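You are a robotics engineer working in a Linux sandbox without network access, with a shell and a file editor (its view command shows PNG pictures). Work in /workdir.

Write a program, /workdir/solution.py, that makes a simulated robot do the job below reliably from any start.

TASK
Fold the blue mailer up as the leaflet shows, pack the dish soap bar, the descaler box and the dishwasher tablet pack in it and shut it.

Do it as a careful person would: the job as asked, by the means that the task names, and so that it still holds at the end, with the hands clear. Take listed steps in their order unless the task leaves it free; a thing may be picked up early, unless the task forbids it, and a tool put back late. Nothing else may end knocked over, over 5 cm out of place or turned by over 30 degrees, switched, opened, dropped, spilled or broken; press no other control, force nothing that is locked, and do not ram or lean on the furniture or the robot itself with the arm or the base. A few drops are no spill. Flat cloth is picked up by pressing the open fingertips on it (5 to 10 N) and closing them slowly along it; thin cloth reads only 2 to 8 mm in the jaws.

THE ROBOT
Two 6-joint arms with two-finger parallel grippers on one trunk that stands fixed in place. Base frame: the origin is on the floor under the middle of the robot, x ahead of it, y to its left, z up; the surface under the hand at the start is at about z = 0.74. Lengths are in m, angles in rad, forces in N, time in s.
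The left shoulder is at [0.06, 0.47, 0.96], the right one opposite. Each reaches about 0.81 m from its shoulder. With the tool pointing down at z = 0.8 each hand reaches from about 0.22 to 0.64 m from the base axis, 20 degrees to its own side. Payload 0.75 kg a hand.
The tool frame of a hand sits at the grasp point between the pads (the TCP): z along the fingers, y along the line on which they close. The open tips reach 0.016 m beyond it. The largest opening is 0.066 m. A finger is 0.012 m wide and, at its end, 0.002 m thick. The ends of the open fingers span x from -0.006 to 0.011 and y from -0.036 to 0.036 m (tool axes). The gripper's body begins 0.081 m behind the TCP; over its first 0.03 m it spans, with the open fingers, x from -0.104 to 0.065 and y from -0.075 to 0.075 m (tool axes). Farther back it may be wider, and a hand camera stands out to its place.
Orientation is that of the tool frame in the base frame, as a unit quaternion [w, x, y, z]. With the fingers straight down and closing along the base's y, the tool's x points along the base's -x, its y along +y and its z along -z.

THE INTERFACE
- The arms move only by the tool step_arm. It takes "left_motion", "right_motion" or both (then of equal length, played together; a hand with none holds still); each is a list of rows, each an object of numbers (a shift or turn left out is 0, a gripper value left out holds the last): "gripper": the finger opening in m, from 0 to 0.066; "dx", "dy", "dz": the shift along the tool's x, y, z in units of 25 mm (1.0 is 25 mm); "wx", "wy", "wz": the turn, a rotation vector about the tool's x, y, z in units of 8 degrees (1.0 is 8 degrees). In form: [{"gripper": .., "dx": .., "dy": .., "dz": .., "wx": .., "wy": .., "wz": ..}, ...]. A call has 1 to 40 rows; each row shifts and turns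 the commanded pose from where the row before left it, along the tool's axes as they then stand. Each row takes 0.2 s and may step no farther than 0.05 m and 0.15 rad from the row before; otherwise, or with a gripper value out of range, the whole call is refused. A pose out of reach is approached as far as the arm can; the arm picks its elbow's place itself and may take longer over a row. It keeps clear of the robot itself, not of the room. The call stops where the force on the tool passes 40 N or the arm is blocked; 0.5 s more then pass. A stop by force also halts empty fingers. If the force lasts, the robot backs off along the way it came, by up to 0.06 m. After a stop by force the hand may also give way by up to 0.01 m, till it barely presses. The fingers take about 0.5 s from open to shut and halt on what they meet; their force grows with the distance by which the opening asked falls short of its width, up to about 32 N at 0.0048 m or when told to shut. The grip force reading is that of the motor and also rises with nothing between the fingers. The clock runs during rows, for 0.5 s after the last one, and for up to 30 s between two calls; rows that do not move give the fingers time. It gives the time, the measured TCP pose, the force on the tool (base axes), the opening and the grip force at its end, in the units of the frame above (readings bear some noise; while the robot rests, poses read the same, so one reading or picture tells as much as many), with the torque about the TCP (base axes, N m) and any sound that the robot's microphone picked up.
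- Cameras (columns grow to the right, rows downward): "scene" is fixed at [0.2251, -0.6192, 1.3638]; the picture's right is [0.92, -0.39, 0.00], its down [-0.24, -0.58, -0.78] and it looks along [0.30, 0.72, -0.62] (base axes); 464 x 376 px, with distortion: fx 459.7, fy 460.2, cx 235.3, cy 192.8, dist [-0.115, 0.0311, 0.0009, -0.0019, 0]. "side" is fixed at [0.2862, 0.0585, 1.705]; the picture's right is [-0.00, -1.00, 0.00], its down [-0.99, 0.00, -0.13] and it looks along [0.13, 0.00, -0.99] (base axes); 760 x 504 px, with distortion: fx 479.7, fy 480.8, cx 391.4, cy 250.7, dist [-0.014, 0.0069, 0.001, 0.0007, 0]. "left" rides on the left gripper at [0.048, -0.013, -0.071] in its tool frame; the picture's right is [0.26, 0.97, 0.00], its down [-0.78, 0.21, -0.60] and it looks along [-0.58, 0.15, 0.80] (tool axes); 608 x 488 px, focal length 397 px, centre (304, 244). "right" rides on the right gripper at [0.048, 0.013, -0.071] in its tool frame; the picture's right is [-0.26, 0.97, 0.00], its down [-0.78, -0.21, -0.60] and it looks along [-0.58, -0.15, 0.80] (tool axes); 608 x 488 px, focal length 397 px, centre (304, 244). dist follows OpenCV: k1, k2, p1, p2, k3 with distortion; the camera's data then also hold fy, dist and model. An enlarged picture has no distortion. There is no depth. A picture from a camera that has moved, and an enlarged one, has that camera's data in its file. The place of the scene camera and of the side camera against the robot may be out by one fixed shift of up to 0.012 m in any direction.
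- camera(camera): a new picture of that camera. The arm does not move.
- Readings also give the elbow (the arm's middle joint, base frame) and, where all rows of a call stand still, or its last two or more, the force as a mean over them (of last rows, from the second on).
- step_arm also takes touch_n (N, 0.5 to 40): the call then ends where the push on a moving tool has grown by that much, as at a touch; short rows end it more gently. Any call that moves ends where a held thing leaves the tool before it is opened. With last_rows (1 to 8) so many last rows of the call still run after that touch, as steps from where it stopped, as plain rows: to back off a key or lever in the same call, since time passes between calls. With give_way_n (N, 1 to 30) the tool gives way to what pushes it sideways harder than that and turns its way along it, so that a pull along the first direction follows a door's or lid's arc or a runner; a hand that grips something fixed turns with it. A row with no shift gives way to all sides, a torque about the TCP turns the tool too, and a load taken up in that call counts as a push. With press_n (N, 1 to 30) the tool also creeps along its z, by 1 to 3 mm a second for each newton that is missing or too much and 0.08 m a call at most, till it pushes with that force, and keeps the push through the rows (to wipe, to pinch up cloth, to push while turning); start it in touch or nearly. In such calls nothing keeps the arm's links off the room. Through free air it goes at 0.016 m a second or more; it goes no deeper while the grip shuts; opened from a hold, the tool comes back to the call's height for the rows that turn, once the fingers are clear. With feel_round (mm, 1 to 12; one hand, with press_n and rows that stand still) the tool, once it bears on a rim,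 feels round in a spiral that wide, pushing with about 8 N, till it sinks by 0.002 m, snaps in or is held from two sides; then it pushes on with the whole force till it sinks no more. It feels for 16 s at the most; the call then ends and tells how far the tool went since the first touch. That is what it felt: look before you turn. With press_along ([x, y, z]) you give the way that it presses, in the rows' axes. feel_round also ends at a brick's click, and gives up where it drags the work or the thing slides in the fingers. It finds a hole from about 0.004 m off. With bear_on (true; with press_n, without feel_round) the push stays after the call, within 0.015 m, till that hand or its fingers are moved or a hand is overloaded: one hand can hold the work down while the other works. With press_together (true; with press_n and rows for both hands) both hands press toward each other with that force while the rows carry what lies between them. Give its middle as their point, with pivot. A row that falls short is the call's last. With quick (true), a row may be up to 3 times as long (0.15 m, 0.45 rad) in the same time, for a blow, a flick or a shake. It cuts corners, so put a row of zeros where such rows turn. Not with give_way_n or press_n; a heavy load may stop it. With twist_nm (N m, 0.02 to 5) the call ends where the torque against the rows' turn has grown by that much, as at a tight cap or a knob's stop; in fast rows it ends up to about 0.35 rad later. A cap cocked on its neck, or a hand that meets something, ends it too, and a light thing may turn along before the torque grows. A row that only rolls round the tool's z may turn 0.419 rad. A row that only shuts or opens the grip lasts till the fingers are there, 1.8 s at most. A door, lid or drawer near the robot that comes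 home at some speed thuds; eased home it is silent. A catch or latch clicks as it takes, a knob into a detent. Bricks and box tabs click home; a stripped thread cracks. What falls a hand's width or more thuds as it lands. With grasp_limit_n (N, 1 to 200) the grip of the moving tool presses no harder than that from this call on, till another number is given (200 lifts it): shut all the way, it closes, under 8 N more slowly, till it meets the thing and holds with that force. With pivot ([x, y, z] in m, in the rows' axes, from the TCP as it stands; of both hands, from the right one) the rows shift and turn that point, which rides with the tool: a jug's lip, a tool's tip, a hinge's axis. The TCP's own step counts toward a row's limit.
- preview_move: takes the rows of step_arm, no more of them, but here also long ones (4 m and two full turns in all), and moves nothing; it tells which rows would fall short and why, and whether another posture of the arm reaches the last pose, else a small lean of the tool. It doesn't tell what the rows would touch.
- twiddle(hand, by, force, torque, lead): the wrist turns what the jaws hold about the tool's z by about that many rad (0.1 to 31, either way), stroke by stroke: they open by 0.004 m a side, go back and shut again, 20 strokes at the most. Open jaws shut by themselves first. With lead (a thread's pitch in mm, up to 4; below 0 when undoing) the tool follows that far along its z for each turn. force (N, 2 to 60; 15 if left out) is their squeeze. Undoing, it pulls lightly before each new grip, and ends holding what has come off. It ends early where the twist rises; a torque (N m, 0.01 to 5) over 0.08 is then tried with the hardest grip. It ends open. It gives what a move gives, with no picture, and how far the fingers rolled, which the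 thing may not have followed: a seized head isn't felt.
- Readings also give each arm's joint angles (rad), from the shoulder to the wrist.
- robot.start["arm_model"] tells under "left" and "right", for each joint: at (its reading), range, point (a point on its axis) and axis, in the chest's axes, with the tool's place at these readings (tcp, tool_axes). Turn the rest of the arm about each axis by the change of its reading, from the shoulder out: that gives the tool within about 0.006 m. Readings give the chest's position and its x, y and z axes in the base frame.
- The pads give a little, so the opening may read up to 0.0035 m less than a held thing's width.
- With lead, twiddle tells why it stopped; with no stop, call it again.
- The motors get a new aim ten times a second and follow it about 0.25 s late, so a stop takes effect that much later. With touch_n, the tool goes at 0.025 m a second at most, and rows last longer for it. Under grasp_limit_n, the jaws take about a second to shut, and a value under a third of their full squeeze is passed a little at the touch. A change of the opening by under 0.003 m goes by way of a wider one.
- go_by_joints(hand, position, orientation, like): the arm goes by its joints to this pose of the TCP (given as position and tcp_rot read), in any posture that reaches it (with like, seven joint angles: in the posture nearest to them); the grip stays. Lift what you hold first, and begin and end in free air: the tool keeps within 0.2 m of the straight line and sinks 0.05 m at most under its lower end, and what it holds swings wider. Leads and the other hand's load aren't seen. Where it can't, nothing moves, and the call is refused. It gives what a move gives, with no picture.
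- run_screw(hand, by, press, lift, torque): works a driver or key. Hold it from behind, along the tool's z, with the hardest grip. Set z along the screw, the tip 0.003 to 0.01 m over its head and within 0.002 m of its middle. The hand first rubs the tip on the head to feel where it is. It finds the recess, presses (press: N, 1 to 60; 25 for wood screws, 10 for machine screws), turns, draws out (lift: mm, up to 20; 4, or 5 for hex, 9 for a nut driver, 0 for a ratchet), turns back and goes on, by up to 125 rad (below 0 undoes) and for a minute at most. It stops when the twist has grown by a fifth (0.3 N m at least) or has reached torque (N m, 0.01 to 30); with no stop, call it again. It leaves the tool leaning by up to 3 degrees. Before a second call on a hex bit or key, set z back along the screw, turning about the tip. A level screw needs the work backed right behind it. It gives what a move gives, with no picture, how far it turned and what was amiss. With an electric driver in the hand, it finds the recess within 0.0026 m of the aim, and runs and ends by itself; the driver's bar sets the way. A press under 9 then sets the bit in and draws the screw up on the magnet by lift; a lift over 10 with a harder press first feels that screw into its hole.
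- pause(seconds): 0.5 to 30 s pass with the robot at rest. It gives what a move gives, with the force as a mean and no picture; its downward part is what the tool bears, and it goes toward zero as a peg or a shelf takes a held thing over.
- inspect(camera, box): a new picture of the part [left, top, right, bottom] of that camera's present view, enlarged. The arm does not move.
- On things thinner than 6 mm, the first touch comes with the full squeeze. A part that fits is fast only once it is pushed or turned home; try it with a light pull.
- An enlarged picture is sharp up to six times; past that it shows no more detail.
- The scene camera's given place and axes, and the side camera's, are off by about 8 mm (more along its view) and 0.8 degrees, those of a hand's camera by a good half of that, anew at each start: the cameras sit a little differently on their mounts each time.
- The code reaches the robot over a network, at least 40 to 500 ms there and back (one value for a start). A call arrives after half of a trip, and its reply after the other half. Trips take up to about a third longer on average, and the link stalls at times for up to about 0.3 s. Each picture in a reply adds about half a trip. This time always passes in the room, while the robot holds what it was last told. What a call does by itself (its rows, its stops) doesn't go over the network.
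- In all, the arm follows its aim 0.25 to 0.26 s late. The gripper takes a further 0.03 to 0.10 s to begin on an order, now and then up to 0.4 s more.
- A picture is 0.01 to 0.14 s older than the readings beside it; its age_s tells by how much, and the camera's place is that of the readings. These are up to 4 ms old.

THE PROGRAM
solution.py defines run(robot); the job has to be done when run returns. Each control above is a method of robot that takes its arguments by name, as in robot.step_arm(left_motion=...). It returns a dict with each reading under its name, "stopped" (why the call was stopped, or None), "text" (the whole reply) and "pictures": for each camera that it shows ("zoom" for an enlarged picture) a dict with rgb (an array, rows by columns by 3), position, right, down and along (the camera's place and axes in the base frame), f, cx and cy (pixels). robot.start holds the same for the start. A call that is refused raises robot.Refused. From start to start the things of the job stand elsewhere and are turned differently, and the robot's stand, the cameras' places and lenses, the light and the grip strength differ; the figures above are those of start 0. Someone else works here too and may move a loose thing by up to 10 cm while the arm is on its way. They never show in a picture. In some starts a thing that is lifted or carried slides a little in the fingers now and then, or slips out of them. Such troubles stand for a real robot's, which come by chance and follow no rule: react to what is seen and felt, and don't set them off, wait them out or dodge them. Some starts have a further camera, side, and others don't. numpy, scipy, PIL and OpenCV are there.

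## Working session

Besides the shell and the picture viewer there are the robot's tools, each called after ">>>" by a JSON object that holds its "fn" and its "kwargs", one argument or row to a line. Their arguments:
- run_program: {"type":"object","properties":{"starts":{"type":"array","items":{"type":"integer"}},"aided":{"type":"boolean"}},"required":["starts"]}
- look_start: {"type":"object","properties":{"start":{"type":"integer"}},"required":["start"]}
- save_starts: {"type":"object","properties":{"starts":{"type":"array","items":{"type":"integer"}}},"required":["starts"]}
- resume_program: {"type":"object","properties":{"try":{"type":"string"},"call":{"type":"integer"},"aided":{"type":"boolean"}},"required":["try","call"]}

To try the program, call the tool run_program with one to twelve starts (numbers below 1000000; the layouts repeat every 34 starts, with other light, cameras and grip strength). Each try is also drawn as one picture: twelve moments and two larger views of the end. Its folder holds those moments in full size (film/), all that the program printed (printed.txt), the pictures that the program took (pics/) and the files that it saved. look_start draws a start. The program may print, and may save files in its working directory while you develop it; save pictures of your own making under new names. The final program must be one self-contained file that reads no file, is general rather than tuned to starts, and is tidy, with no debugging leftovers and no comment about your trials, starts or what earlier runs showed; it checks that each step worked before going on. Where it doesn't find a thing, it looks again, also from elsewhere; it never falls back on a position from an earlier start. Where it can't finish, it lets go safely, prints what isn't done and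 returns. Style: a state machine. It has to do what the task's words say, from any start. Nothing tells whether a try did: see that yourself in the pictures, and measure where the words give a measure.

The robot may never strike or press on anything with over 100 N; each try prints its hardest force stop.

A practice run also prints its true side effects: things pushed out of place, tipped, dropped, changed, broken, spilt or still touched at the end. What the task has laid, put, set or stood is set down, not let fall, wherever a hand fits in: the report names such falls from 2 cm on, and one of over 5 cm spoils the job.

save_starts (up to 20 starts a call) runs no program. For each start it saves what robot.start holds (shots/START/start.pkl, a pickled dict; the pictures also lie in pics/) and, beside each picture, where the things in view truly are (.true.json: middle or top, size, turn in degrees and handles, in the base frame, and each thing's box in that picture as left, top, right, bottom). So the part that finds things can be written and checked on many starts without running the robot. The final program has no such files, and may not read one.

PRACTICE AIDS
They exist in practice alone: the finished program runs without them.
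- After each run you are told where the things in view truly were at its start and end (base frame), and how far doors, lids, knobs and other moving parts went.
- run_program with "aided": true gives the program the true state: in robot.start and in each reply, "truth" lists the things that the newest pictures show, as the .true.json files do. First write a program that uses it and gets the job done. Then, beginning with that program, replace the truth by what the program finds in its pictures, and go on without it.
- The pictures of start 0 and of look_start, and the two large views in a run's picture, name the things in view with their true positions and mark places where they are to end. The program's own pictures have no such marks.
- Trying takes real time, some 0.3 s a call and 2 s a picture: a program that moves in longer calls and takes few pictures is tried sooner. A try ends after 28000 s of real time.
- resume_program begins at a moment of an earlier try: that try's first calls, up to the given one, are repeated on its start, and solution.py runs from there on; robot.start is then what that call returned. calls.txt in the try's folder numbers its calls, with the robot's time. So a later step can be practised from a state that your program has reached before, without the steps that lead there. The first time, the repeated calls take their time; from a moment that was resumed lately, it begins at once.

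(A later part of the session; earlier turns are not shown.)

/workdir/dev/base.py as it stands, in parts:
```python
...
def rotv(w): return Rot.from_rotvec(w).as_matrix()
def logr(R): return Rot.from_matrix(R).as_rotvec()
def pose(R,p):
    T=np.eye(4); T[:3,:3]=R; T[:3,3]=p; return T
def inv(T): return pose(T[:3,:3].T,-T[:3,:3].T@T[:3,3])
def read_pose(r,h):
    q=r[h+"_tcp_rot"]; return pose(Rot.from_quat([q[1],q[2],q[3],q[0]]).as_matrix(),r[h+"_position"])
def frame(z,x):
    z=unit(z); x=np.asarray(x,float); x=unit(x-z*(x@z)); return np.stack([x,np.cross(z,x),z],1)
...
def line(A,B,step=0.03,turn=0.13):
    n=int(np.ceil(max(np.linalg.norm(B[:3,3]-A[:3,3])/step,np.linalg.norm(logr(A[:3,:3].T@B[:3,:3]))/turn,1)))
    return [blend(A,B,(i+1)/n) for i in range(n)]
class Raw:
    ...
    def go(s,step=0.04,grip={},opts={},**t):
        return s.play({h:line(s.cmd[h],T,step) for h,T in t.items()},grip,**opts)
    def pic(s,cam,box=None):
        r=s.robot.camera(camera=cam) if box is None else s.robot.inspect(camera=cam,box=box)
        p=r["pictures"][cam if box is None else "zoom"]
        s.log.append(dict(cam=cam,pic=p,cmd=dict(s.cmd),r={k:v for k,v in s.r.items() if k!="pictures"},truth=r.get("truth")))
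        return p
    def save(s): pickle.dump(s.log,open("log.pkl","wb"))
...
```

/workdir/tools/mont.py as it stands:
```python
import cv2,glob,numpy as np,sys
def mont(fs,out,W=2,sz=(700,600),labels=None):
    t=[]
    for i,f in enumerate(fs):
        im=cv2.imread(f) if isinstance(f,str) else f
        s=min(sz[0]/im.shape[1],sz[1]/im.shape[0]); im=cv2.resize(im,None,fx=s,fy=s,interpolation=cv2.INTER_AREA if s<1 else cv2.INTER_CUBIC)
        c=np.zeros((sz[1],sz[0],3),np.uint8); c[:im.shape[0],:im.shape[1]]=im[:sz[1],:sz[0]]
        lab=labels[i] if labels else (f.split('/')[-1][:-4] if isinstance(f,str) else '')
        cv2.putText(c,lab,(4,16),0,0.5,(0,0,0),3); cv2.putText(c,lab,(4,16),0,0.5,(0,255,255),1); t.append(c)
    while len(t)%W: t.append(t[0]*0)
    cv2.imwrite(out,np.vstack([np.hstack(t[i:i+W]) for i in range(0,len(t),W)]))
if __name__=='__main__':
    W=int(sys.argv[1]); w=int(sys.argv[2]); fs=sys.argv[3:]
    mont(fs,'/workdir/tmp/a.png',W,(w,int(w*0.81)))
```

```bash
cd /workdir; python3 - <<'E'
import pickle,cv2,numpy as np
np.set_printoptions(precision=1,suppress=True,linewidth=200)
a=pickle.load(open('tmp/rect.pkl','rb'))
# crease lines: find sub-pixel dark lines
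g=cv2.GaussianBlur(a[:,:,2].astype('f4'),(0,0),0.8)
def hline(y,x0,x1):
    p=g[y-5:y+6,x0:x1].mean(1); i=p[1:-1].argmin()+1; return y-5+i+0.5*(p[i-1]-p[i+1])/(p[i-1]-2*p[i]+p[i+1]),(x0+x1-1)/2
def vline(x,y0,y1):
    p=g[y0:y1,x-5:x+6].mean(0); i=p[1:-1].argmin()+1; return (y0+y1-1)/2,x-5+i+0.5*(p[i-1]-p[i+1])/(p[i-1]-2*p[i]+p[i+1])
obs=[]
for y,X in ((218,196),(439,108.4),(598,45.55),(829,-45.55)):
    for x0 in (450,580,720): obs.append((hline(y,x0,x0+50),0,X))
for x,Y in ((221,153.15),(237,146.3),(398,83.3),(817,-83.3),(978,-146.3),(993,-153.15)):
    for y0 in (620,760): obs.append((vline(x,y0,y0+50),1,Y))
for x,Y,y0 in ((427,72,260),(427,72,360),(792,-72,260),(792,-72,360)): obs.append((vline(x,y0,y0+50),1,Y))
from scipy.optimize import least_squares
def H(p): return np.array([[p[0],p[1],p[2]],[p[3],p[4],p[5]],[p[6]*1e-5,p[7]*1e-5,1]])
def res(p):
    o=[]
    for (y,x),k,v in obs:
        q=H(p)@[x,y,1]; o.append(q[k]/q[2]-v)
    return np.array(o)
s=least_squares(res,[0,-.4,285,-.4,0,243,0,0]); print(s.fun)
Hm=H(s.x)
k=0.125
A=np.array([[0,-k,230],[-k,0,260],[0,0,1]])  # out px (u,v): X=260-k v ; Y=230-k u
A=np.array([[0,-k,260],[-k,0,230],[0,0,1]])
big=cv2.warpPerspective(a,np.linalg.inv(Hm)@A,(int(460/k),int(380/k)),flags=cv2.INTER_CUBIC|cv2.WARP_INVERSE_MAP)
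b=big.astype('f4'); m=((b[:,:,2]-b[:,:,0])>15)|((b.sum(2)>560)&(b[:,:,2]>=b[:,:,0]))
m=cv2.morphologyEx(m.astype('u1'),cv2.MORPH_OPEN,np.ones((3,3)))
cs,_=cv2.findContours(m,cv2.RETR_LIST,cv2.CHAIN_APPROX_NONE)
for c in cs:
    if cv2.contourArea(c)<2000: continue
    p=cv2.approxPolyDP(c,3.5,True)[:,0]; q=np.stack([260-k*p[:,1],230-k*p[:,0]],1)
    print(len(q),' '.join(f'({x:.1f},{y:.1f})' for x,y in q))
E
```

```text
[ 0.2 -0.2  0.1 -0.1 -0.3 -0.1  0.1  0.1  0.1 -0.1  0.1 -0.   0.2  0.1 -0.1 -0.2  0.  -0.1  0.   0.2 -0.1 -0.2  0.1 -0.1 -0.1 -0.1 -0.   0.2]
10 (11.4,-75.9) (11.1,-78.6) (8.9,-79.6) (-8.8,-79.6) (-10.5,-78.8) (-10.9,-77.4) (-10.4,-74.9) (-8.4,-74.2) (8.8,-74.2) (10.8,-74.8)
9 (11.2,74.9) (10.2,73.9) (-9.2,74.0) (-10.6,74.6) (-11.0,75.9) (-10.8,78.0) (-9.8,79.0) (9.9,79.2) (11.1,78.4)
134 (38.9,213.8) (11.5,214.0) (-42.0,165.1) (-42.2,148.6) (-43.0,147.2) (-45.5,146.9) (-46.5,145.9) (-46.6,89.0) (-45.4,83.6) (-46.8,80.6) (-48.2,80.6) (-49.0,82.2) (-48.9,116.0) (-49.6,117.8) (-53.1,120.6) (-90.2,120.6) (-104.9,95.0) (-105.6,82.0) (-107.8,79.0) (-107.9,75.9) (-107.8,12.1) (-107.1,10.9) (-102.1,9.0) (-98.8,5.8) (-96.9,0.2) (-97.5,-4.0) (-98.8,-6.6) (-101.9,-9.8) (-106.8,-11.5) (-107.6,-12.9) (-107.2,-80.0) (-105.4,-82.6) (-104.5,-95.9) (-92.5,-117.0) (-89.4,-121.1) (-53.2,-121.2) (-48.9,-117.2) (-48.9,-82.4) (-47.8,-80.8) (-45.9,-81.9) (-45.2,-84.9) (-46.5,-90.5) (-46.4,-144.4) (-45.8,-146.6) (-43.2,-147.0) (-42.0,-148.4) (-39.1,-212.6) (-38.1,-213.8) (-11.1,-213.8) (-6.5,-216.2) (8.0,-216.1) (10.6,-214.0) (14.0,-213.6) (35.0,-213.8) (39.1,-213.2) (39.8,-210.5) (42.4,-148.9) (43.2,-147.1) (45.9,-146.6) (46.6,-145.4) (47.1,-90.0) (45.6,-83.5) (46.9,-80.8) (48.4,-80.9) (49.1,-82.4) (49.0,-115.8) (49.8,-117.9) (53.4,-121.0) (88.4,-121.2) (90.4,-120.8) (104.8,-97.0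) (106.1,-81.5) (108.6,-79.4) (109.2,-73.6) (110.9,-72.9) (111.8,-73.8) (112.5,-80.1) (115.4,-88.9) (120.6,-98.4) (127.8,-107.5) (136.9,-116.5) (148.5,-125.5) (168.9,-125.8) (170.2,-125.2) (189.2,-73.0) (195.4,-72.2) (196.2,-71.1) (196.6,-68.0) (198.1,-67.0) (228.2,-67.2) (239.0,-65.5) (244.5,-62.0) (247.1,-59.5) (250.8,-53.9) (252.2,-47.8) (252.8,45.4) (250.9,54.1) (245.9,61.2) (238.1,65.9) (227.0,67.4) (198.0,67.2) (196.6,68.6) (196.5,71.1) (195.6,72.5) (189.6,73.2) (188.2,75.5) (180.1,99.4) (170.2,125.5) (148.5,125.6) (136.5,116.2) (124.9,104.0) (117.2,92.8) (112.9,81.4) (111.9,74.2) (110.9,73.0) (109.2,73.8) (108.8,79.5) (106.1,82.0) (105.0,96.2) (90.8,120.4) (89.0,121.0) (53.6,120.9) (51.8,119.8) (49.0,116.4) (49.1,82.1) (48.1,80.8) (46.2,81.5) (45.8,84.8) (47.1,90.4) (46.8,145.4) (46.1,146.8) (43.4,147.1) (42.4,148.6) (39.8,210.8)
```

```bash
cd /workdir
cat > dev/kin.py <<'E'
class Kin:
    """Forward and inverse kinematics of one arm, from the model that the robot gives."""
    USED=[0,1,3,4,5,6]
    def __init__(s,start,hand):
        m=start["arm_model"][hand]; C=np.array(start["chest axes"],float).T; c=np.array(start["chest position"],float)
        pick=lambda k: np.array(m[k],float)[s.USED]
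        s.at,s.range=pick("at"),pick("range")
        s.point=pick("point")@C.T+c; s.axis=pick("axis")@C.T; s.axis/=np.linalg.norm(s.axis,axis=1)[:,None]
        s.tool=pose(Rot.from_matrix(C@np.array(m["tool_axes"]).T).as_matrix(),C@m["tcp"]+c)
        s.K=np.array([[[0,-z,y],[z,0,-x],[-y,x,0]] for x,y,z in s.axis]); s.KK=s.K@s.K
    def chain(s,q):
        d=(q-s.at)[:,None,None]; Rs=np.eye(3)+np.sin(d)*s.K+(1-np.cos(d))*s.KK
        R,p=np.eye(3),np.zeros(3); pts=[]; axs=[]
        for Ri,c,a in zip(Rs,s.point,s.axis):
            pts.append(R@c+p); axs.append(R@a); p=p+R@(c-Ri@c); R=R@Ri
        return pose(R,p)@s.tool,np.array(pts),np.array(axs)
    def fk(s,q): return s.chain(q)[0]
    def jac(s,q):
        T,pts,axs=s.chain(q); return T,np.vstack([np.cross(axs,T[:3,3]-pts).T,axs.T])
    def ik(s,T,q,n=30):
        q=np.array(q,float)
        for _ in range(n):
            A,J=s.jac(q); e=np.r_[T[:3,3]-A[:3,3],logr(T[:3,:3]@A[:3,:3].T)]
            if np.abs(e).max()<2e-5: break
            d=np.linalg.solve(J.T@J+1e-5*np.eye(6),J.T@e); q=q+d*min(1,0.4/np.abs(d).max())
        return q,np.abs(e).max()
    def margin(s,q): return min((q-s.range[:,0]).min(),(s.range[:,1]-q).min())
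E
cat > dev/model.py <<'E'
THICK=0.0028
def mirrored(pts): return pts+[(x,-y) for x,y in pts[::-1]]
def panel_table():
    """name: parent, outline and a point and the axis of its crease, in mm on the flat blank (x to the lid, y to the left)."""
    t={"base":(None,mirrored([(-45.55,83.3),(45.55,83.3)]),(0,0),(1,0)),
       "front":("base",mirrored([(-97,2),(-101,8.5),(-107.8,11.3),(-107.8,79.9),(-45.55,79.9)]),(-45.55,0),(0,1)),
       "back":("base",mirrored([(45.55,79.9),(108.4,79.9)]),(45.55,0),(0,-1)),
       "lid":("back",mirrored([(108.4,72.3),(196,72.3)]),(108.4,0),(0,-1)),
       "tuck":("lid",mirrored([(196,67.2),(230,67.2),(239,65.5),(246.3,60.6),(251,53.5),(252.7,45)]),(196,0),(0,-1))}
    ear=[(49,79.9),(49,116.6),(53.2,121),(90.3,121),(104.9,96),(106,79.9)]
    for n,k in (("left",1),("right",-1)):
        for name,parent,pts,y in (
            ("outer","base",[(-45.5,83.3),(-46.7,89.5),(-46.7,146.3),(46.7,146.3),(46.7,89.5),(45.5,83.3)],83.3),
            ("top",n+" outer",[(-42.4,146.3),(-42.3,153.15),(42.3,153.15),(42.4,146.3)],146.3),
            ("inner",n+" top",[(-42.3,153.15),(-39.2,213.9),(39.2,213.9),(42.3,153.15)],153.15),
            ("back ear","back",ear,79.9),("front ear","front",[(-x,y) for x,y in ear[::-1]],79.9),
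            ("wing","lid",[(111.7,72.3),(112.8,81),(117.2,92.8),(124.9,104),(136.5,116.2),(148.5,125.6),(170.2,125.6),(189.6,72.3)],72.3)):
            t[n+" "+name]=(parent,[(a,k*b) for a,b in pts[::k]],(0,k*y),(k,0))
    return t
PANELS=panel_table(); NAMES=list(PANELS); HINGES=NAMES[1:]
def panel_poses(angles):
    """Pose of each panel (flat-blank coordinates to mailer frame, whose origin is in the base's mid plane); angles in degrees."""
    out={"base":np.eye(4)}
    for n in HINGES:
        parent,_,c,a=PANELS[n]; c=np.array([*c,0])/1000; R=rotv(np.array([*a,0])*np.radians(angles.get(n,0)))
        out[n]=out[parent]@pose(R,c-R@c)
    return out
def apply(T,P): return np.asarray(P)@T[:3,:3].T+T[:3,3]
def rim_samples(step=0.003):
    """Points on the cut edges: panel, place and outward normal."""
    polys={n:np.float32(PANELS[n][1]) for n in NAMES}; out=[]
    for n,p in polys.items():
        for a,b in zip(p,np.roll(p,-1,0)):
            L=np.linalg.norm(b-a); d=(b-a)/L; nrm=np.array([-d[1],d[0]]); k=max(1,int(L/1000/step))
            for u in (np.arange(k)+0.5)/k:
                q=a+u*(b-a); o=q+0.8*nrm
                if not any(cv2.pointPolygonTest(v,tuple(map(float,o)),False)>=0 for v in polys.values()) and not (abs(q[0])<12 and abs(q[1])>213):
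                    out.append((NAMES.index(n),*q/1000,*nrm))
    for k in (1,-1):
        for x in np.arange(-9,10,3.0):
            out+=[(0,x/1000,k*0.074,0,k),(0,x/1000,k*0.0794,0,-k)]
        out+=[(0,e*0.011,k*0.0767,-e,0) for e in (1,-1)]
    return np.array(out)
RIM=rim_samples()
class Cam:
    def __init__(s,pic):
        s.rgb=pic["rgb"]; s.T=pose(Rot.from_matrix(np.stack([pic["right"],pic["down"],pic["along"]],1)).as_matrix(),pic["position"])
        s.f=np.array([pic["f"],pic.get("fy",pic["f"])]); s.c=np.array([pic["cx"],pic["cy"]])-0.5; s.dist=pic.get("dist")
    def project(s,P,T=None):
        T=s.T if T is None else T; Q=(np.asarray(P)-T[:3,3])@T[:3,:3]; z=np.maximum(Q[...,2:],1e-3); n=Q[...,:2]/z
        if s.dist is not None:
            k1,k2,p1,p2,k3=s.dist; x,y=n[...,0],n[...,1]; r=np.minimum(x*x+y*y,1.2); g=1+r*(k1+r*(k2+r*k3))
            n=np.stack([x*g+2*p1*x*y+p2*(r+2*x*x),y*g+p1*(r+2*y*y)+2*p2*x*y],-1)
        return n*s.f+s.c
def sample(img,uv):
    uv=np.float32(uv); sh=uv.shape[:-1]; uv=uv.reshape(sh[0],-1,2)
    return cv2.remap(img,uv[...,0],uv[...,1],cv2.INTER_LINEAR,borderValue=0).reshape(*sh,*img.shape[2:])
def nudge(T,d): return pose(rotv(d[3:])@T[:3,:3],T[:3,3]+d[:3])
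def fit_flat(cam,M,T=None,reaches=(40,25,12,6,4,3,3),keep=None):
    """Camera pose from the outline of the flat blank at M."""
    T=cam.T if T is None else T; T0=T; im=cam.rgb.astype("f4"); blue=cv2.GaussianBlur(im[...,2]-0.6*im[...,0],(0,0),0.7)
    isblue=cv2.GaussianBlur(((im[...,2]-im[...,0])>0.2*im[...,2]+8).astype("f4"),(0,0),0.7); warm=cv2.GaussianBlur((im[...,0]-im[...,2]>12).astype("f4"),(0,0),0.7)
    rim=RIM if keep is None else RIM[np.isin(RIM[:,0],[NAMES.index(n) for n in keep])]
    P=apply(M,np.c_[rim[:,1:3],np.full(len(rim),THICK/2)]); N=np.c_[rim[:,3:5],np.zeros(len(rim))]@M[:3,:3].T; D=np.cross(N,M[:3,2])
    h,w=blue.shape
    for reach in reaches:
        uv=cam.project(P,T); t=cam.project(P+1e-4*D,T)-uv; n=np.c_[-t[:,1],t[:,0]]; n/=np.linalg.norm(n,axis=1)[:,None]+1e-12
        n*=np.sign(((cam.project(P+1e-4*N,T)-uv)*n).sum(1))[:,None]
        ks=np.arange(-reach-2,reach+2.1,0.5); G=uv[:,None]+ks[None,:,None]*n[:,None]
        pr=sample(blue,G); g=pr[:,:-4]-pr[:,4:]; C=G[:,2:-2]
        ok=(sample(isblue,C-2.5*n[:,None])>0.5)&(np.maximum(sample(warm,C+3*n[:,None]),sample(warm,C+6*n[:,None]))>0.5)
        sc=np.where(ok,g,0)*(1-0.5*np.abs(ks[2:-2])/(reach+1)); i=np.clip(sc.argmax(1),1,g.shape[1]-2); j=np.arange(len(i))
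        a,b,c=g[j,i-1],g[j,i],g[j,i+1]; off=ks[2:-2][i]+0.5*np.clip(0.5*(a-c)/np.minimum(a-2*b+c,-1e-3),-1,1)
        use=(sc.max(1)>10)&(uv[:,0]>3)&(uv[:,0]<w-4)&(uv[:,1]>3)&(uv[:,1]<h-4)
        if use.sum()<15: return T0,0,9
        E=(uv+off[:,None]*n)[use]; Pu=P[use]; nu=n[use]
        for _ in range(4):
            f=lambda A:((cam.project(Pu,A)-E)*nu).sum(1)
            r=f(T); J=np.stack([(f(nudge(T,1e-5*e))-r)/1e-5 for e in np.eye(6)],1); sg=max(reach/5,0.6); W=1/(1+(r/sg)**2)/sg**2
            Pr=np.diag(1/np.r_[[0.01]*3,[0.06]*3]**2); d0=np.r_[T[:3,3]-T0[:3,3],logr(T[:3,:3]@T0[:3,:3].T)]
            T=nudge(T,-np.linalg.solve(J.T@(J*W[:,None])+Pr,J.T@(W*r)+Pr@d0))
    return T,int((np.abs(r)<1).sum()),float(np.median(np.abs(r)))
def flat_pose(x,y,yaw): return pose(rotv([0,0,yaw]),[x,y,0.74+THICK/2])
E
cat > dev/e2.py <<'E'
def run(robot):
    b=Raw(robot); D=frame([0,0,-1],[-1,0,0]); t=[t for t in robot.start["truth"] if t["name"]=="blue mailer"][0]; c=np.array(t["centre"]); c[2]=0.74
    for h,k in (("right",1),("left",-1)):
        o="left" if h=="right" else "right"
        b.go(**{o:pose(D,[0.3,0.42*k,1.05])})
        for z,x,p in (([0,0,-1],[-1,0,0],[-0.05,-0.05,0.18]),([0,0,-1],[-1,0,0],[-0.05,-0.05,0.08]),([0,0,-1],[-1,0,0],[-0.05,-0.15,0.05]),([0,0,-1],[0,-1,0],[0,-0.1,0.15]),([0,0,-1],[0,-1,0],[0,-0.15,0.05]),
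            ([0,0.5,-0.85],[0,-1,-1],[0,-0.12,0.08]),([0,0.7,-0.7],[-1,0,0],[0,-0.2,0.06]),([0,0.85,-0.5],[-1,0,0],[-0.03,-0.2,0.06]),([0,0.7,-0.7],[0,1,1],[0,-0.05,0.06]),([0.5,0.5,-0.7],[-1,0,0],[0.08,-0.08,0.08]),([0.5,0,-0.85],[-1,0,0],[0.08,-0.05,0.08]),([0,0,-1],[-1,0,0],[-0.05,-0.05,0.18])):
            m=np.array([1,k,1]); b.go(**{h:pose(frame(m*z,m*x),c+m*p)}); b.pic(h)
    b.save()
E
cat dev/base.py dev/e2.py > solution.py
```

```text
(no output)
```

>>> {"fn": "run_program", "kwargs": {
  "starts": [22,12],
  "aided": true
}}

```text
start 22: the program ran to its end; ended at 53 s after 50 calls; force stops 0; side effects: none; picture: runs/006_start22/film.png
truly, at the start (base frame, m): blue mailer middle [0.305, 0.025, 0.741], turned -91.0 degrees; dish soap bar middle [0.287, 0.337, 0.749], turned -31.0 degrees; blue mailer inside top [0.309, 0.025, 0.743], turned -91.0 degrees; descaler box middle [0.521, 0.192, 0.748], turned -110.0 degrees; dishwasher tablet pack middle [0.476, -0.189, 0.748], turned -54.0 degrees; vent tube middle [0.442, 0.425, 0.8], turned -90.0 degrees; vent tube middle [0.372, 0.425, 0.8], turned -90.0 degrees; vent tube middle [0.512, 0.425, 0.8], turned -90.0 degrees; blue mailer right wall top middle [0.303, -0.125, 0.741], turned to -0.0 degrees (shut 90.0, open 0.0); blue mailer right outer wall middle [0.304, -0.09, 0.741], turned to -0.0 degrees (shut 90.0, open 0.0); blue mailer right back ear middle [0.379, -0.075, 0.741], turned to 0.0 degrees (shut 90.0, open 0.0); blue mailer right inner wall middle [0.303, -0.159, 0.741], turned to -0.0 degrees (shut 90.0, open 0.0); blue mailer right front ear middle [0.229, -0.074, 0.741], turned to -0.0 degrees (shut 90.0, open 0.0); blue mailer right lid wing middle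 [0.456, -0.071, 0.741], turned to 0.0 degrees (shut 90.0, open 0.0); blue mailer back wall middle [0.382, 0.024, 0.741], turned to -0.0 degrees (shut 90.0, open 0.0); blue mailer front wall middle [0.228, 0.026, 0.741], turned to 0.0 degrees (shut 90.0, open 0.0)
truly, at the end (base frame, m): blue mailer middle [0.305, 0.025, 0.741], turned -91.0 degrees; dish soap bar middle [0.287, 0.337, 0.749], turned -31.0 degrees; blue mailer inside top [0.309, 0.025, 0.743], turned -91.0 degrees; descaler box middle [0.521, 0.192, 0.748], turned -110.0 degrees; dishwasher tablet pack middle [0.476, -0.189, 0.748], turned -54.0 degrees; blue mailer right back ear middle [0.379, -0.075, 0.741], turned to 0.0 degrees (shut 90.0, open 0.0); blue mailer right outer wall middle [0.304, -0.09, 0.741], turned to -0.0 degrees (shut 90.0, open 0.0); blue mailer right wall top middle [0.303, -0.125, 0.741], turned to -0.0 degrees (shut 90.0, open 0.0); blue mailer right inner wall middle [0.303, -0.159, 0.741], turned to -0.0 degrees (shut 90.0, open 0.0); blue mailer right lid wing middle [0.456, -0.071, 0.741], turned to 0.0 degrees (shut 90.0, open 0.0); blue mailer back wall middle [0.382, 0.024, 0.741], turned to -0.0 degrees (shut 90.0, open 0.0); blue mailer right front ear middle [0.229, -0.074, 0.741], turned to -0.0 degrees (shut 90.0, open 0.0); blue mailer lid middle [0.457, 0.024, 0.741], turned to -0.0 degrees (shut 90.0, open 0.0); blue mailer left front ear middle [0.23, 0.125, 0.741], turned to -0.0 degrees (shut 90.0, open 0.0); blue mailer left outer wall middle [0.306, 0.14, 0.741], turned to -0.0 degrees (shut 90.0, open 0.0); blue mailer front wall middle [0.228, 0.026, 0.741], turned to 0.0 degrees (shut 90.0, open 0.0)
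truly, parts that move: blue mailer right wall top turns from 90 (shut) to 0 (open) degrees: -0 at the start, -0 to -0 on the way, -0 at the end; blue mailer right outer wall turns from 90 (shut) to 0 (open) degrees: -0 at the start, -0 to -0 on the way, -0 at the end; blue mailer right back ear turns from 90 (shut) to 0 (open) degrees: 0 at the start, 0 to 0 on the way, 0 at the end; blue mailer right inner wall turns from 90 (shut) to 0 (open) degrees: -0 at the start, -0 to -0 on the way, -0 at the end; blue mailer right front ear turns from 90 (shut) to 0 (open) degrees: -0 at the start, -0 to -0 on the way, -0 at the end; blue mailer right lid wing turns from 90 (shut) to 0 (open) degrees: 0 at the start, 0 to 0 on the way, 0 at the end; blue mailer back wall turns from 90 (shut) to 0 (open) degrees: -0 at the start, -0 to -0 on the way, -0 at the end; blue mailer front wall turns from 90 (shut) to 0 (open) degrees: 0 at the start, 0 to 0 on the way, 0 at the end

start 12: the program ran to its end; ended at 73 s after 50 calls; force stops 0; side effects: none; picture: runs/006_start12/film.png
truly, at the start (base frame, m): blue mailer middle [0.27, -0.037, 0.741], turned -90.0 degrees; dish soap bar middle [0.407, 0.175, 0.749], turned 123.0 degrees; blue mailer inside top [0.274, -0.037, 0.743], turned -90.0 degrees; descaler box middle [0.278, 0.285, 0.748], turned 27.0 degrees; dishwasher tablet pack middle [0.544, -0.233, 0.748], turned -39.0 degrees; blue mailer right back ear middle [0.345, -0.137, 0.741], turned to 0.0 degrees (shut 90.0, open 0.0); blue mailer right lid wing middle [0.421, -0.133, 0.741], turned to 0.0 degrees (shut 90.0, open 0.0); vent tube middle [0.372, 0.325, 0.8], turned -90.0 degrees; vent tube middle [0.442, 0.325, 0.8],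 turned -90.0 degrees; blue mailer right wall top middle [0.269, -0.187, 0.741], turned to -0.0 degrees (shut 90.0, open 0.0); blue mailer right outer wall middle [0.269, -0.152, 0.741], turned to -0.0 degrees (shut 90.0, open 0.0); blue mailer right inner wall middle [0.269, -0.221, 0.741], turned to -0.0 degrees (shut 90.0, open 0.0); blue mailer back wall middle [0.348, -0.037, 0.741], turned to -0.0 degrees (shut 90.0, open 0.0); blue mailer lid middle [0.423, -0.038, 0.741], turned to -0.0 degrees (shut 90.0, open 0.0); vent tube middle [0.512, 0.325, 0.8], turned -90.0 degrees; blue mailer tuck flap middle [0.494, -0.039, 0.741], turned to -0.0 degrees (shut 90.0, open 0.0)
truly, at the end (base frame, m): blue mailer middle [0.27, -0.037, 0.741], turned -90.0 degrees; dish soap bar middle [0.407, 0.175, 0.749], turned 123.0 degrees; blue mailer inside top [0.274, -0.037, 0.743], turned -90.0 degrees; descaler box middle [0.278, 0.285, 0.748], turned 27.0 degrees; dishwasher tablet pack middle [0.544, -0.233, 0.748], turned -39.0 degrees; blue mailer left front ear middle [0.196, 0.064, 0.741], turned to -0.0 degrees (shut 90.0, open 0.0); blue mailer left outer wall middle [0.271, 0.078, 0.741], turned to -0.0 degrees (shut 90.0, open 0.0); blue mailer front wall middle [0.194, -0.036, 0.741], turned to -0.0 degrees (shut 90.0, open 0.0); blue mailer right inner wall middle [0.269, -0.221, 0.741], turned to -0.0 degrees (shut 90.0, open 0.0); blue mailer left wall top middle [0.272, 0.113, 0.741], turned to -0.0 degrees (shut 90.0, open 0.0); blue mailer right wall top middle [0.269, -0.187, 0.741], turned to -0.0 degrees (shut 90.0, open 0.0); blue mailer left back ear middle [0.347, 0.062, 0.741], turned to 0.0 degrees (shut 90.0, open 0.0); blue mailer back wall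 middle [0.348, -0.037, 0.741], turned to -0.0 degrees (shut 90.0, open 0.0); blue mailer left inner wall middle [0.272, 0.147, 0.741], turned to -0.0 degrees (shut 90.0, open 0.0); blue mailer right outer wall middle [0.269, -0.152, 0.741], turned to -0.0 degrees (shut 90.0, open 0.0); blue mailer right back ear middle [0.345, -0.137, 0.741], turned to 0.0 degrees (shut 90.0, open 0.0)
truly, parts that move: blue mailer right back ear turns from 90 (shut) to 0 (open) degrees: 0 at the start, 0 to 0 on the way, 0 at the end; blue mailer right lid wing turns from 90 (shut) to 0 (open) degrees: 0 at the start, 0 to 0 on the way, 0 at the end; blue mailer right wall top turns from 90 (shut) to 0 (open) degrees: -0 at the start, -0 to -0 on the way, -0 at the end; blue mailer right outer wall turns from 90 (shut) to 0 (open) degrees: -0 at the start, -0 to -0 on the way, -0 at the end; blue mailer right inner wall turns from 90 (shut) to 0 (open) degrees: -0 at the start, -0 to -0 on the way, -0 at the end; blue mailer back wall turns from 90 (shut) to 0 (open) degrees: -0 at the start, -0 to -0 on the way, -0 at the end; blue mailer lid turns from 90 (shut) to 0 (open) degrees: -0 at the start, -0 to -0 on the way, -0 at the end; blue mailer tuck flap turns from 90 (shut) to 0 (open) degrees: -0 at the start, -0 to -0 on the way, -0 at the end
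```

```bash
cd /workdir; cat > tools/lib.py <<'E'
import sys,pickle,glob,json,os
sys.path.insert(0,'/workdir/tools'); from mont import mont
for f in ('base','kin','model'): exec(open(f'/workdir/dev/{f}.py').read())
np.set_printoptions(precision=1,suppress=True,linewidth=200)
TP=pickle.load(open('/workdir/tmp/true_pose.pkl','rb'))
def true_M(s): y,c=TP[s%34]; return flat_pose(c[0]/1000,c[1]/1000,y)
def start(s): return pickle.load(open(f'/workdir/shots/{s}/start.pkl','rb'))
def draw(cam,M,ang={},T=None,col=(0,255,255),im=None,z=THICK/2):
    im=cam.rgb[:,:,::-1].copy() if im is None else im; pp=panel_poses(ang)
    for n in NAMES:
        p=np.array(PANELS[n][1])/1000; p=np.vstack([np.linspace(a,b,6) for a,b in zip(p,np.roll(p,-1,0))]); P=apply(M@pp[n],np.c_[p,np.full(len(p),z)])
        TT=cam.T if T is None else T; uv=cam.project(P,TT); ok=(P-TT[:3,3])@TT[:3,2]>0.01
        for i in range(len(uv)-1):
            if ok[i] and ok[i+1]: cv2.line(im,tuple(np.int32(uv[i]*8)),tuple(np.int32(uv[i+1]*8)),col,1,cv2.LINE_AA,3)
    return im
E
cat > tmp/t.py <<'E'
exec(open('/workdir/tools/lib.py').read())
for s in (22,12):
    M=true_M(s); ims=[]; st=start(s)
    for l in pickle.load(open(f'runs/006_start{s}/log.pkl','rb')):
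        if 'pic' not in l: continue
        h=l['cam']; cam=Cam(l['pic']); T,n,e=fit_flat(cam,M); R=read_pose(l['r'],h); X=inv(R)@cam.T; Tt=T@inv(X)
        d=inv(R)@Tt; q=np.array(l['r'][h+'_joint angles'])[Kin.USED]; F=Kin(st,h).fk(q)
        print(h[0],n,round(e,2),'world dp',(Tt[:3,3]-R[:3,3])*1e3,'w',np.degrees(logr(Tt[:3,:3]@R[:3,:3].T)),'| tool dp',d[:3,3]*1e3,'w',np.degrees(logr(d[:3,:3])),'| lag',(R[:3,3]-l['cmd'][h][:3,3])*1e3,'fk',(F[:3,3]-R[:3,3])*1e3,np.degrees(q).round())
        ims.append(draw(cam,M,T=T))
    if s==22: mont(ims[:12],'tmp/a.png',4,(400,321))
E
python3 tmp/t.py
```

```text
r 317 0.25 world dp [ 1.2 -3.2  5.4] w [0.2 0.8 4.2] | tool dp [-1.2 -3.2 -5.4] w [-0.2  0.8 -4.2] | lag [ 0.  -0.4  6.2] fk [-0.  -0.2  0.4] [66. 28. 76.  0. 76. 66.]
r 230 0.2 world dp [ 1.2 -3.1  5.5] w [0.2 0.8 4.1] | tool dp [-1.3 -3.1 -5.5] w [-0.2  0.8 -4.1] | lag [1.8 2.3 8.2] fk [0.  0.3 0.3] [66. 35. 83. -0. 61. 66.]
r 157 0.47 world dp [ 1.  -2.3  5.4] w [0.3 0.9 4.1] | tool dp [-1.  -2.3 -5.3] w [-0.3  0.8 -4.1] | lag [ 0.   1.1 -2. ] fk [-0.1  0.7 -0. ] [ 61.  27. 109.  -0.  45.  61.]
r 354 0.25 world dp [ 2.6 -0.9  4.6] w [-0.4  1.3  4.1] | tool dp [ 0.9 -2.6 -4.6] w [-1.3  0.4 -4.1] | lag [-3.1 -1.   1.4] fk [-0.4  0.5  0.1] [ 58.  26.  86.   0.  68. -32.]
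r 177 0.33 world dp [ 2.2 -0.   5. ] w [-0.5  1.3  4. ] | tool dp [-0.  -2.3 -5. ] w [-1.3  0.4 -4. ] | lag [1.8 5.5 6.9] fk [ 0.1 -0.4 -0.1] [ 55.  29. 102.   0.  48. -35.]
r 236 0.21 world dp [ 1.7 -1.1  4.5] w [ 0.  -0.9  4.1] | tool dp [-1.2 -1.7 -4.4] w [-1.3 -0.  -4. ] | lag [-0.9  2.8 -3.7] fk [0.2 0.2 0.2] [ 49.  23. 116.  48.  27. -83.]
r 232 0.25 world dp [ 2.1 -1.7  3.4] w [ 1.5 -2.8  3.1] | tool dp [-2.1  1.2 -3.6] w [-1.5  0.2 -4.2] | lag [1.  4.9 3.3] fk [ 0.4 -0.  -0. ] [ 32.  22. 133.  96.  37. -56.]
r 325 0.26 world dp [ 3.4 -2.5  3.2] w [ 1.4 -3.7  2.2] | tool dp [-3.4  1.5 -3.8] w [-1.4 -0.  -4.3] | lag [2.9 5.7 6. ] fk [-0.   0.3  0.4] [ 30.  27. 141. 113.  54. -78.]
r 106 0.4 world dp [-1.1 -1.3  5.4] w [ 0.8 -2.9  2.7] | tool dp [ 2.9 -1.  -4.7] w [-0.2  0.8 -3.9] | lag [ 2.4 -2.7  3.4] fk [ 0.3  0.2 -0.3] [ 51.  32. 111.  92.  27.  58.]
r 132 0.17 world dp [ 1.7 -3.6  4.7] w [-1.7 -2.2  2.2] | tool dp [-4.3 -0.  -4.3] w [-0.1 -0.6 -3.5] | lag [ 0.6  2.9 -2.3] fk [ 0.1 -0.1  0.2] [  54.   30.  110. -110.    7.  176.]
r 134 0.14 world dp [ 1.5 -4.2  3.8] w [-1.7 -2.2  2.6] | tool dp [-4.1 -1.3 -4.1] w [-0.2 -0.5 -3.8] | lag [ -1.8 -31.5  -6.2] fk [-0.3  0.3  0. ] [ 55.  30. 110. -93.   7. 158.]
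r 161 0.17 world dp [ 0.9 -5.4  1.6] w [-1.7 -2.1  2.8] | tool dp [-2.8 -3.5 -3.6] w [ 0.1 -0.2 -3.9] | lag [108.7 -33.2 -90.5] fk [-0.1  0.2  0.5] [ 55.  25. 113. -55.   3. 120.]
l 283 0.16 world dp [-2.2  4.4  3.3] w [ 0.2  1.6 -1.1] | tool dp [ 2.2  4.4 -3.2] w [-0.2  1.6  1.1] | lag [ 0.9  4.5 -1.1] fk [-0.1  0.1  0.1] [64. 20. 91. -1. 70. 64.]
l 243 0.21 world dp [-0.6  4.7  3.7] w [ 0.3  1.4 -0.6] | tool dp [ 0.6  4.7 -3.7] w [-0.3  1.4  0.6] | lag [ 3.3 -0.5  6.2] fk [-0.   0.1  0.3] [64. 28. 96. -1. 55. 64.]
l 149 0.39 world dp [-0.4  4.5  3. ] w [ 0.   1.  -0.2] | tool dp [ 0.3  4.5 -2.9] w [-0.   1.   0.2] | lag [ 1.6 -1.  -2.7] fk [-0.  -0.   0.3] [ 57.  21. 119.  -1.  40.  58.]
l 352 0.27 world dp [0.7 3.3 3.2] w [-0.9  1.  -0.7] | tool dp [ 3.3  0.7 -3.1] w [ 1.  -0.9  0.8] | lag [-1.5  2.5 -4. ] fk [-0.   0.7 -0.2] [ 55.  19.  98.  -1.  63. -35.]
l 171 0.29 world dp [1.8 3.4 3.5] w [-0.9  0.6 -0.2] | tool dp [ 3.4  1.8 -3.5] w [ 0.6 -0.9  0.2] | lag [ 4.9 -1.5  6.1] fk [-0.2  0.3 -0.1] [ 50.  24. 112.  -1.  44. -39.]
l 277 0.24 world dp [5.6 4.6 4. ] w [-1.  -0.7  0.3] | tool dp [ 2.1  5.5 -5.7] w [-0.8 -1.   0.1] | lag [ 1.2 -0.7 -3.2] fk [-0.5 -0.   0.1] [ 43.  18. 124.  53.  28. -93.]
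l 218 0.26 world dp [5.9 5.3 3.7] w [-0.4 -1.6  0.9] | tool dp [-5.9  1.3 -6.3] w [ 0.4 -1.7  0.5] | lag [ 3.4 -3.7  5.4] fk [-0.2  0.3 -0. ] [ 23.  19. 138.  90.  40. -59.]
l 319 0.21 world dp [9.1 6.5 2.2] w [ 0.  -2.1  1.5] | tool dp [-9.1  1.6 -6.6] w [-0.1 -2.4  1.1] | lag [ 4.8 -2.9  4.5] fk [-0.1  0.3  0.3] [ 19.  26. 145. 104.  57. -81.]
l 99 0.41 world dp [5.6 4.3 5.7] w [-0.8 -0.4  0.2] | tool dp [ 0.9 -5.7 -7. ] w [0.4 0.8 0.1] | lag [1.8 4.2 2.2] fk [-0.6 -0.1  0.6] [ 46.  27. 121.  97.  29.  47.]
l 142 0.23 world dp [1.7 6.1 2.5] w [0.7 0.3 0.7] | tool dp [-4.8  2.3 -4.3] w [-0.8 -0.5 -0.4] | lag [-15.2  -5.8  -8.4] fk [-0.3  0.   0.1] [ 49.  25. 118.  89.   2. -10.]
l 146 0.21 world dp [1.7 6.2 2.5] w [0.7 0.3 0.7] | tool dp [-4.9  2.3 -4.3] w [-0.8 -0.4 -0.4] | lag [-15.3  24.2  -8.4] fk [-0.2  0.   0.2] [ 49.  25. 118.  89.   2. -10.]
l 425 0.18 world dp [3.2 3.7 4. ] w [-0.9 -0.6 -0. ] | tool dp [-2.4 -0.9 -5.8] w [ 0.9 -0.1  0.5] | lag [ 3.9 65.   7. ] fk [-0.2  0.5 -0. ] [ 42.  -0. 129.  60.  42.  16.]
r 270 0.2 world dp [-0.6 -9.9 -1.2] w [-1.2  2.7 -1.8] | tool dp [ 0.7 -9.9  1.2] w [1.2 2.7 1.7] | lag [2. 1. 0.] fk [-0.8  0.2 -0.4] [67. 16. 96. -0. 68. 67.]
r 236 0.27 world dp [  0.4 -10.6  -1.3] w [-1.4  2.4 -2.2] | tool dp [ -0.3 -10.6   1.2] w [1.4 2.4 2.2] | lag [2.4 2.1 6.3] fk [-0.3  0.7 -0.1] [ 67.  24. 103.  -0.  52.  67.]
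r 154 0.48 world dp [ -0.4 -10.2  -0.4] w [-1.   2.4 -2.6] | tool dp [  0.3 -10.2   0.5] w [1.  2.4 2.6] | lag [ 1.3  2.9 -2.7] fk [0.4 0.1 0.3] [ 61.  18. 125.  -0.  37.  61.]
r 375 0.28 world dp [ 1.8 -8.9 -0.7] w [-1.2  2.7 -2. ] | tool dp [ 8.9 -1.9  0.8] w [-2.7  1.2  2. ] | lag [-4.  -2.2 -5.2] fk [-0.1 -0.1 -0.2] [ 58.  15. 106.  -1.  61. -31.]
r 103 0.31 world dp [ 2.4 -8.8 -0.9] w [-1.   2.4 -2.6] | tool dp [ 8.8 -2.4  0.8] w [-2.3  1.1  2.6] | lag [1.8 4.6 7.1] fk [-0.1 -0.1  0.1] [ 54.  19. 119.  -1.  40. -36.]
r 236 0.23 world dp [ 3.7 -2.4  0.7] w [ 0.8  3.  -1.6] | tool dp [ 1.7 -3.6 -1.8] w [-1.7 -0.8  2.9] | lag [-0.3  1.6 -0.8] fk [-0.1  0.3 -0.1] [ 45.  14. 131.  60.  24. -99.]
r 228 0.35 world dp [6.6 1.2 4.1] w [ 2.6  1.3 -1.8] | tool dp [-6.7  3.6 -2. ] w [-2.6 -0.5  2.2] | lag [3.4 3.8 4.8] fk [-0.2  0.4  0.2] [ 24.  16. 146.  96.  41. -67.]
r 318 0.22 world dp [11.2  0.2  4.8] w [ 2.4  0.6 -2.4] | tool dp [-11.3   4.1  -2.3] w [-2.3 -1.8  1.7] | lag [3.6 5.  3.3] fk [ 0.6  0.1 -0.1] [ 20.  26. 152. 109.  59. -89.]
r 53 0.44 world dp [5.7 2.5 6.7] w [ 2.2  2.1 -1.9] | tool dp [ 6.5  5.8 -2.9] w [0.1 2.2 2.8] | lag [ 2.3 -2.3  2.6] fk [ 0.3  0.  -0.1] [ 49.  24. 128. 107.  29.  38.]
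r 139 0.17 world dp [ 9.5 -0.2  3. ] w [ 2.6  0.5 -2.3] | tool dp [-8.5  5.   1. ] w [-1.8 -0.1  3.1] | lag [-14.3   5.3  -6.5] fk [ 0.3 -0.1 -0.2] [ 52.  21. 126. 172.   5. -91.]
r 133 0.24 world dp [ 9.3  0.4 -0.1] w [ 2.4 -0.1 -2.4] | tool dp [-8.6  2.4  2.4] w [-1.7  0.2  2.9] | lag [-8.5  1.8  0.9] fk [0.  1.  0.4] [ 58.  30.  96. 165. -46. -99.]
r 165 0.2 world dp [ 6.2  2.6 -0.8] w [ 2.6  0.6 -2. ] | tool dp [-5.3  3.8  1.5] w [-2.2  1.1  2.3] | lag [ 92.6   1.8 -75.2] fk [ 0.1  0.8 -0. ] [  58.   27.   95.  175.  -53. -106.]
l 286 0.21 world dp [13.5  3.2  3.1] w [ 4.3 -2.9 -5.2] | tool dp [-13.5   3.3  -3. ] w [-4.3 -3.   5.2] | lag [-1.1  3.3 -1.3] fk [-0.1  0.4 -0. ] [71. 28. 78. -0. 75. 71.]
l 224 0.19 world dp [12.3  3.2  3. ] w [ 4.2 -2.7 -6.1] | tool dp [-12.3   3.2  -2.9] w [-4.1 -2.6  6.2] | lag [ 1.4 -2.8  4.1] fk [ 0.2  0.4 -0.4] [71. 36. 83. -1. 61. 71.]
l 155 0.41 world dp [11.3  2.9  3.5] w [ 4.  -1.5 -7.1] | tool dp [-11.3   2.9  -3.4] w [-3.9 -1.7  7.1] | lag [ 1.4 -4.4 -2.6] fk [-0.1  0.5 -0.3] [ 66.  27. 109.  -1.  45.  67.]
l 330 0.28 world dp [5.8 3.7 2.7] w [ 4.3 -1.5 -5.6] | tool dp [ 3.7  5.9 -2.6] w [-1.6  4.3  5.6] | lag [-1.1  2.3  1.2] fk [-0.   0.3 -0.5] [ 63.  25.  88.  -0.  67. -27.]
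l 70 0.29 world dp [3.2 3.6 2.1] w [ 3.3 -1.  -6.8] | tool dp [ 3.6  3.3 -2.1] w [-1.   3.3  6.9] | lag [ 2.6 -2.9  5.9] fk [0.2 0.4 0. ] [ 59.  28. 104.  -0.  47. -30.]
l 183 0.27 world dp [-9.6 -0.6 -0.7] w [ 2.2 -0.7 -8.3] | tool dp [-0.2 -9.6  0.9] w [3.5 2.2 7.6] | lag [ 0.8 -1.3 -3.3] fk [0.3 0.1 0.5] [ 54.  21. 118.  48.  23. -79.]
l 258 0.26 world dp [-6.3 -9.3  5.9] w [-1.2 -2.1 -8. ] | tool dp [  6.1 -10.9   2.4] w [1.2 4.2 7.2] | lag [ 2.  -3.8  0.8] fk [ 0.1  0.5 -0.3] [ 39.  20. 138. 105.  35. -60.]
l 382 0.19 world dp [-6.6 -9.4 10.1] w [-2.3 -2.8 -6.8] | tool dp [  6.5 -13.5   3.1] w [2.3 4.5 5.8] | lag [ 2.7 -5.5  5. ] fk [-0.2 -0.1  0.1] [ 38.  26. 145. 124.  55. -83.]
l 53 0.55 world dp [-7.5 -1.4  0.3] w [-0.4 -2.2 -8.1] | tool dp [1.2 7.5 0.7] w [-4.1  0.5  7.2] | lag [2.8 2.4 2.3] fk [-0.1 -0.1 -0.2] [ 56.  31. 114. 100.  23.  54.]
l 129 0.1 world dp [ 9.8 -8.1  8.7] w [ 3.6 -5.9 -4.4] | tool dp [ -9.  -12.3   2.2] w [ 0.4 -2.5  7.8] | lag [ 0.4 -0.1 -4.3] fk [ 0.3  0.3 -0.1] [  60.   28.  112. -105.   10.  174.]
l 107 0.18 world dp [10.6 -3.   9.1] w [ 5.6 -2.9 -4.3] | tool dp [-13.4  -3.5  -3.2] w [-2.9 -3.2  6.3] | lag [0.7 0.7 2.3] fk [0.5 0.9 0.1] [ 67.  41.  79. -32.  54.  87.]
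l 265 0.2 world dp [13.1  3.8  2.3] w [ 4.2 -2.7 -5.2] | tool dp [-13.1   3.3  -2.9] w [-4.3 -3.   5. ] | lag [ 7.9 -1.1 -7.2] fk [ 0.1  0.5 -0. ] [69. 31. 74.  2. 78. 71.]
```

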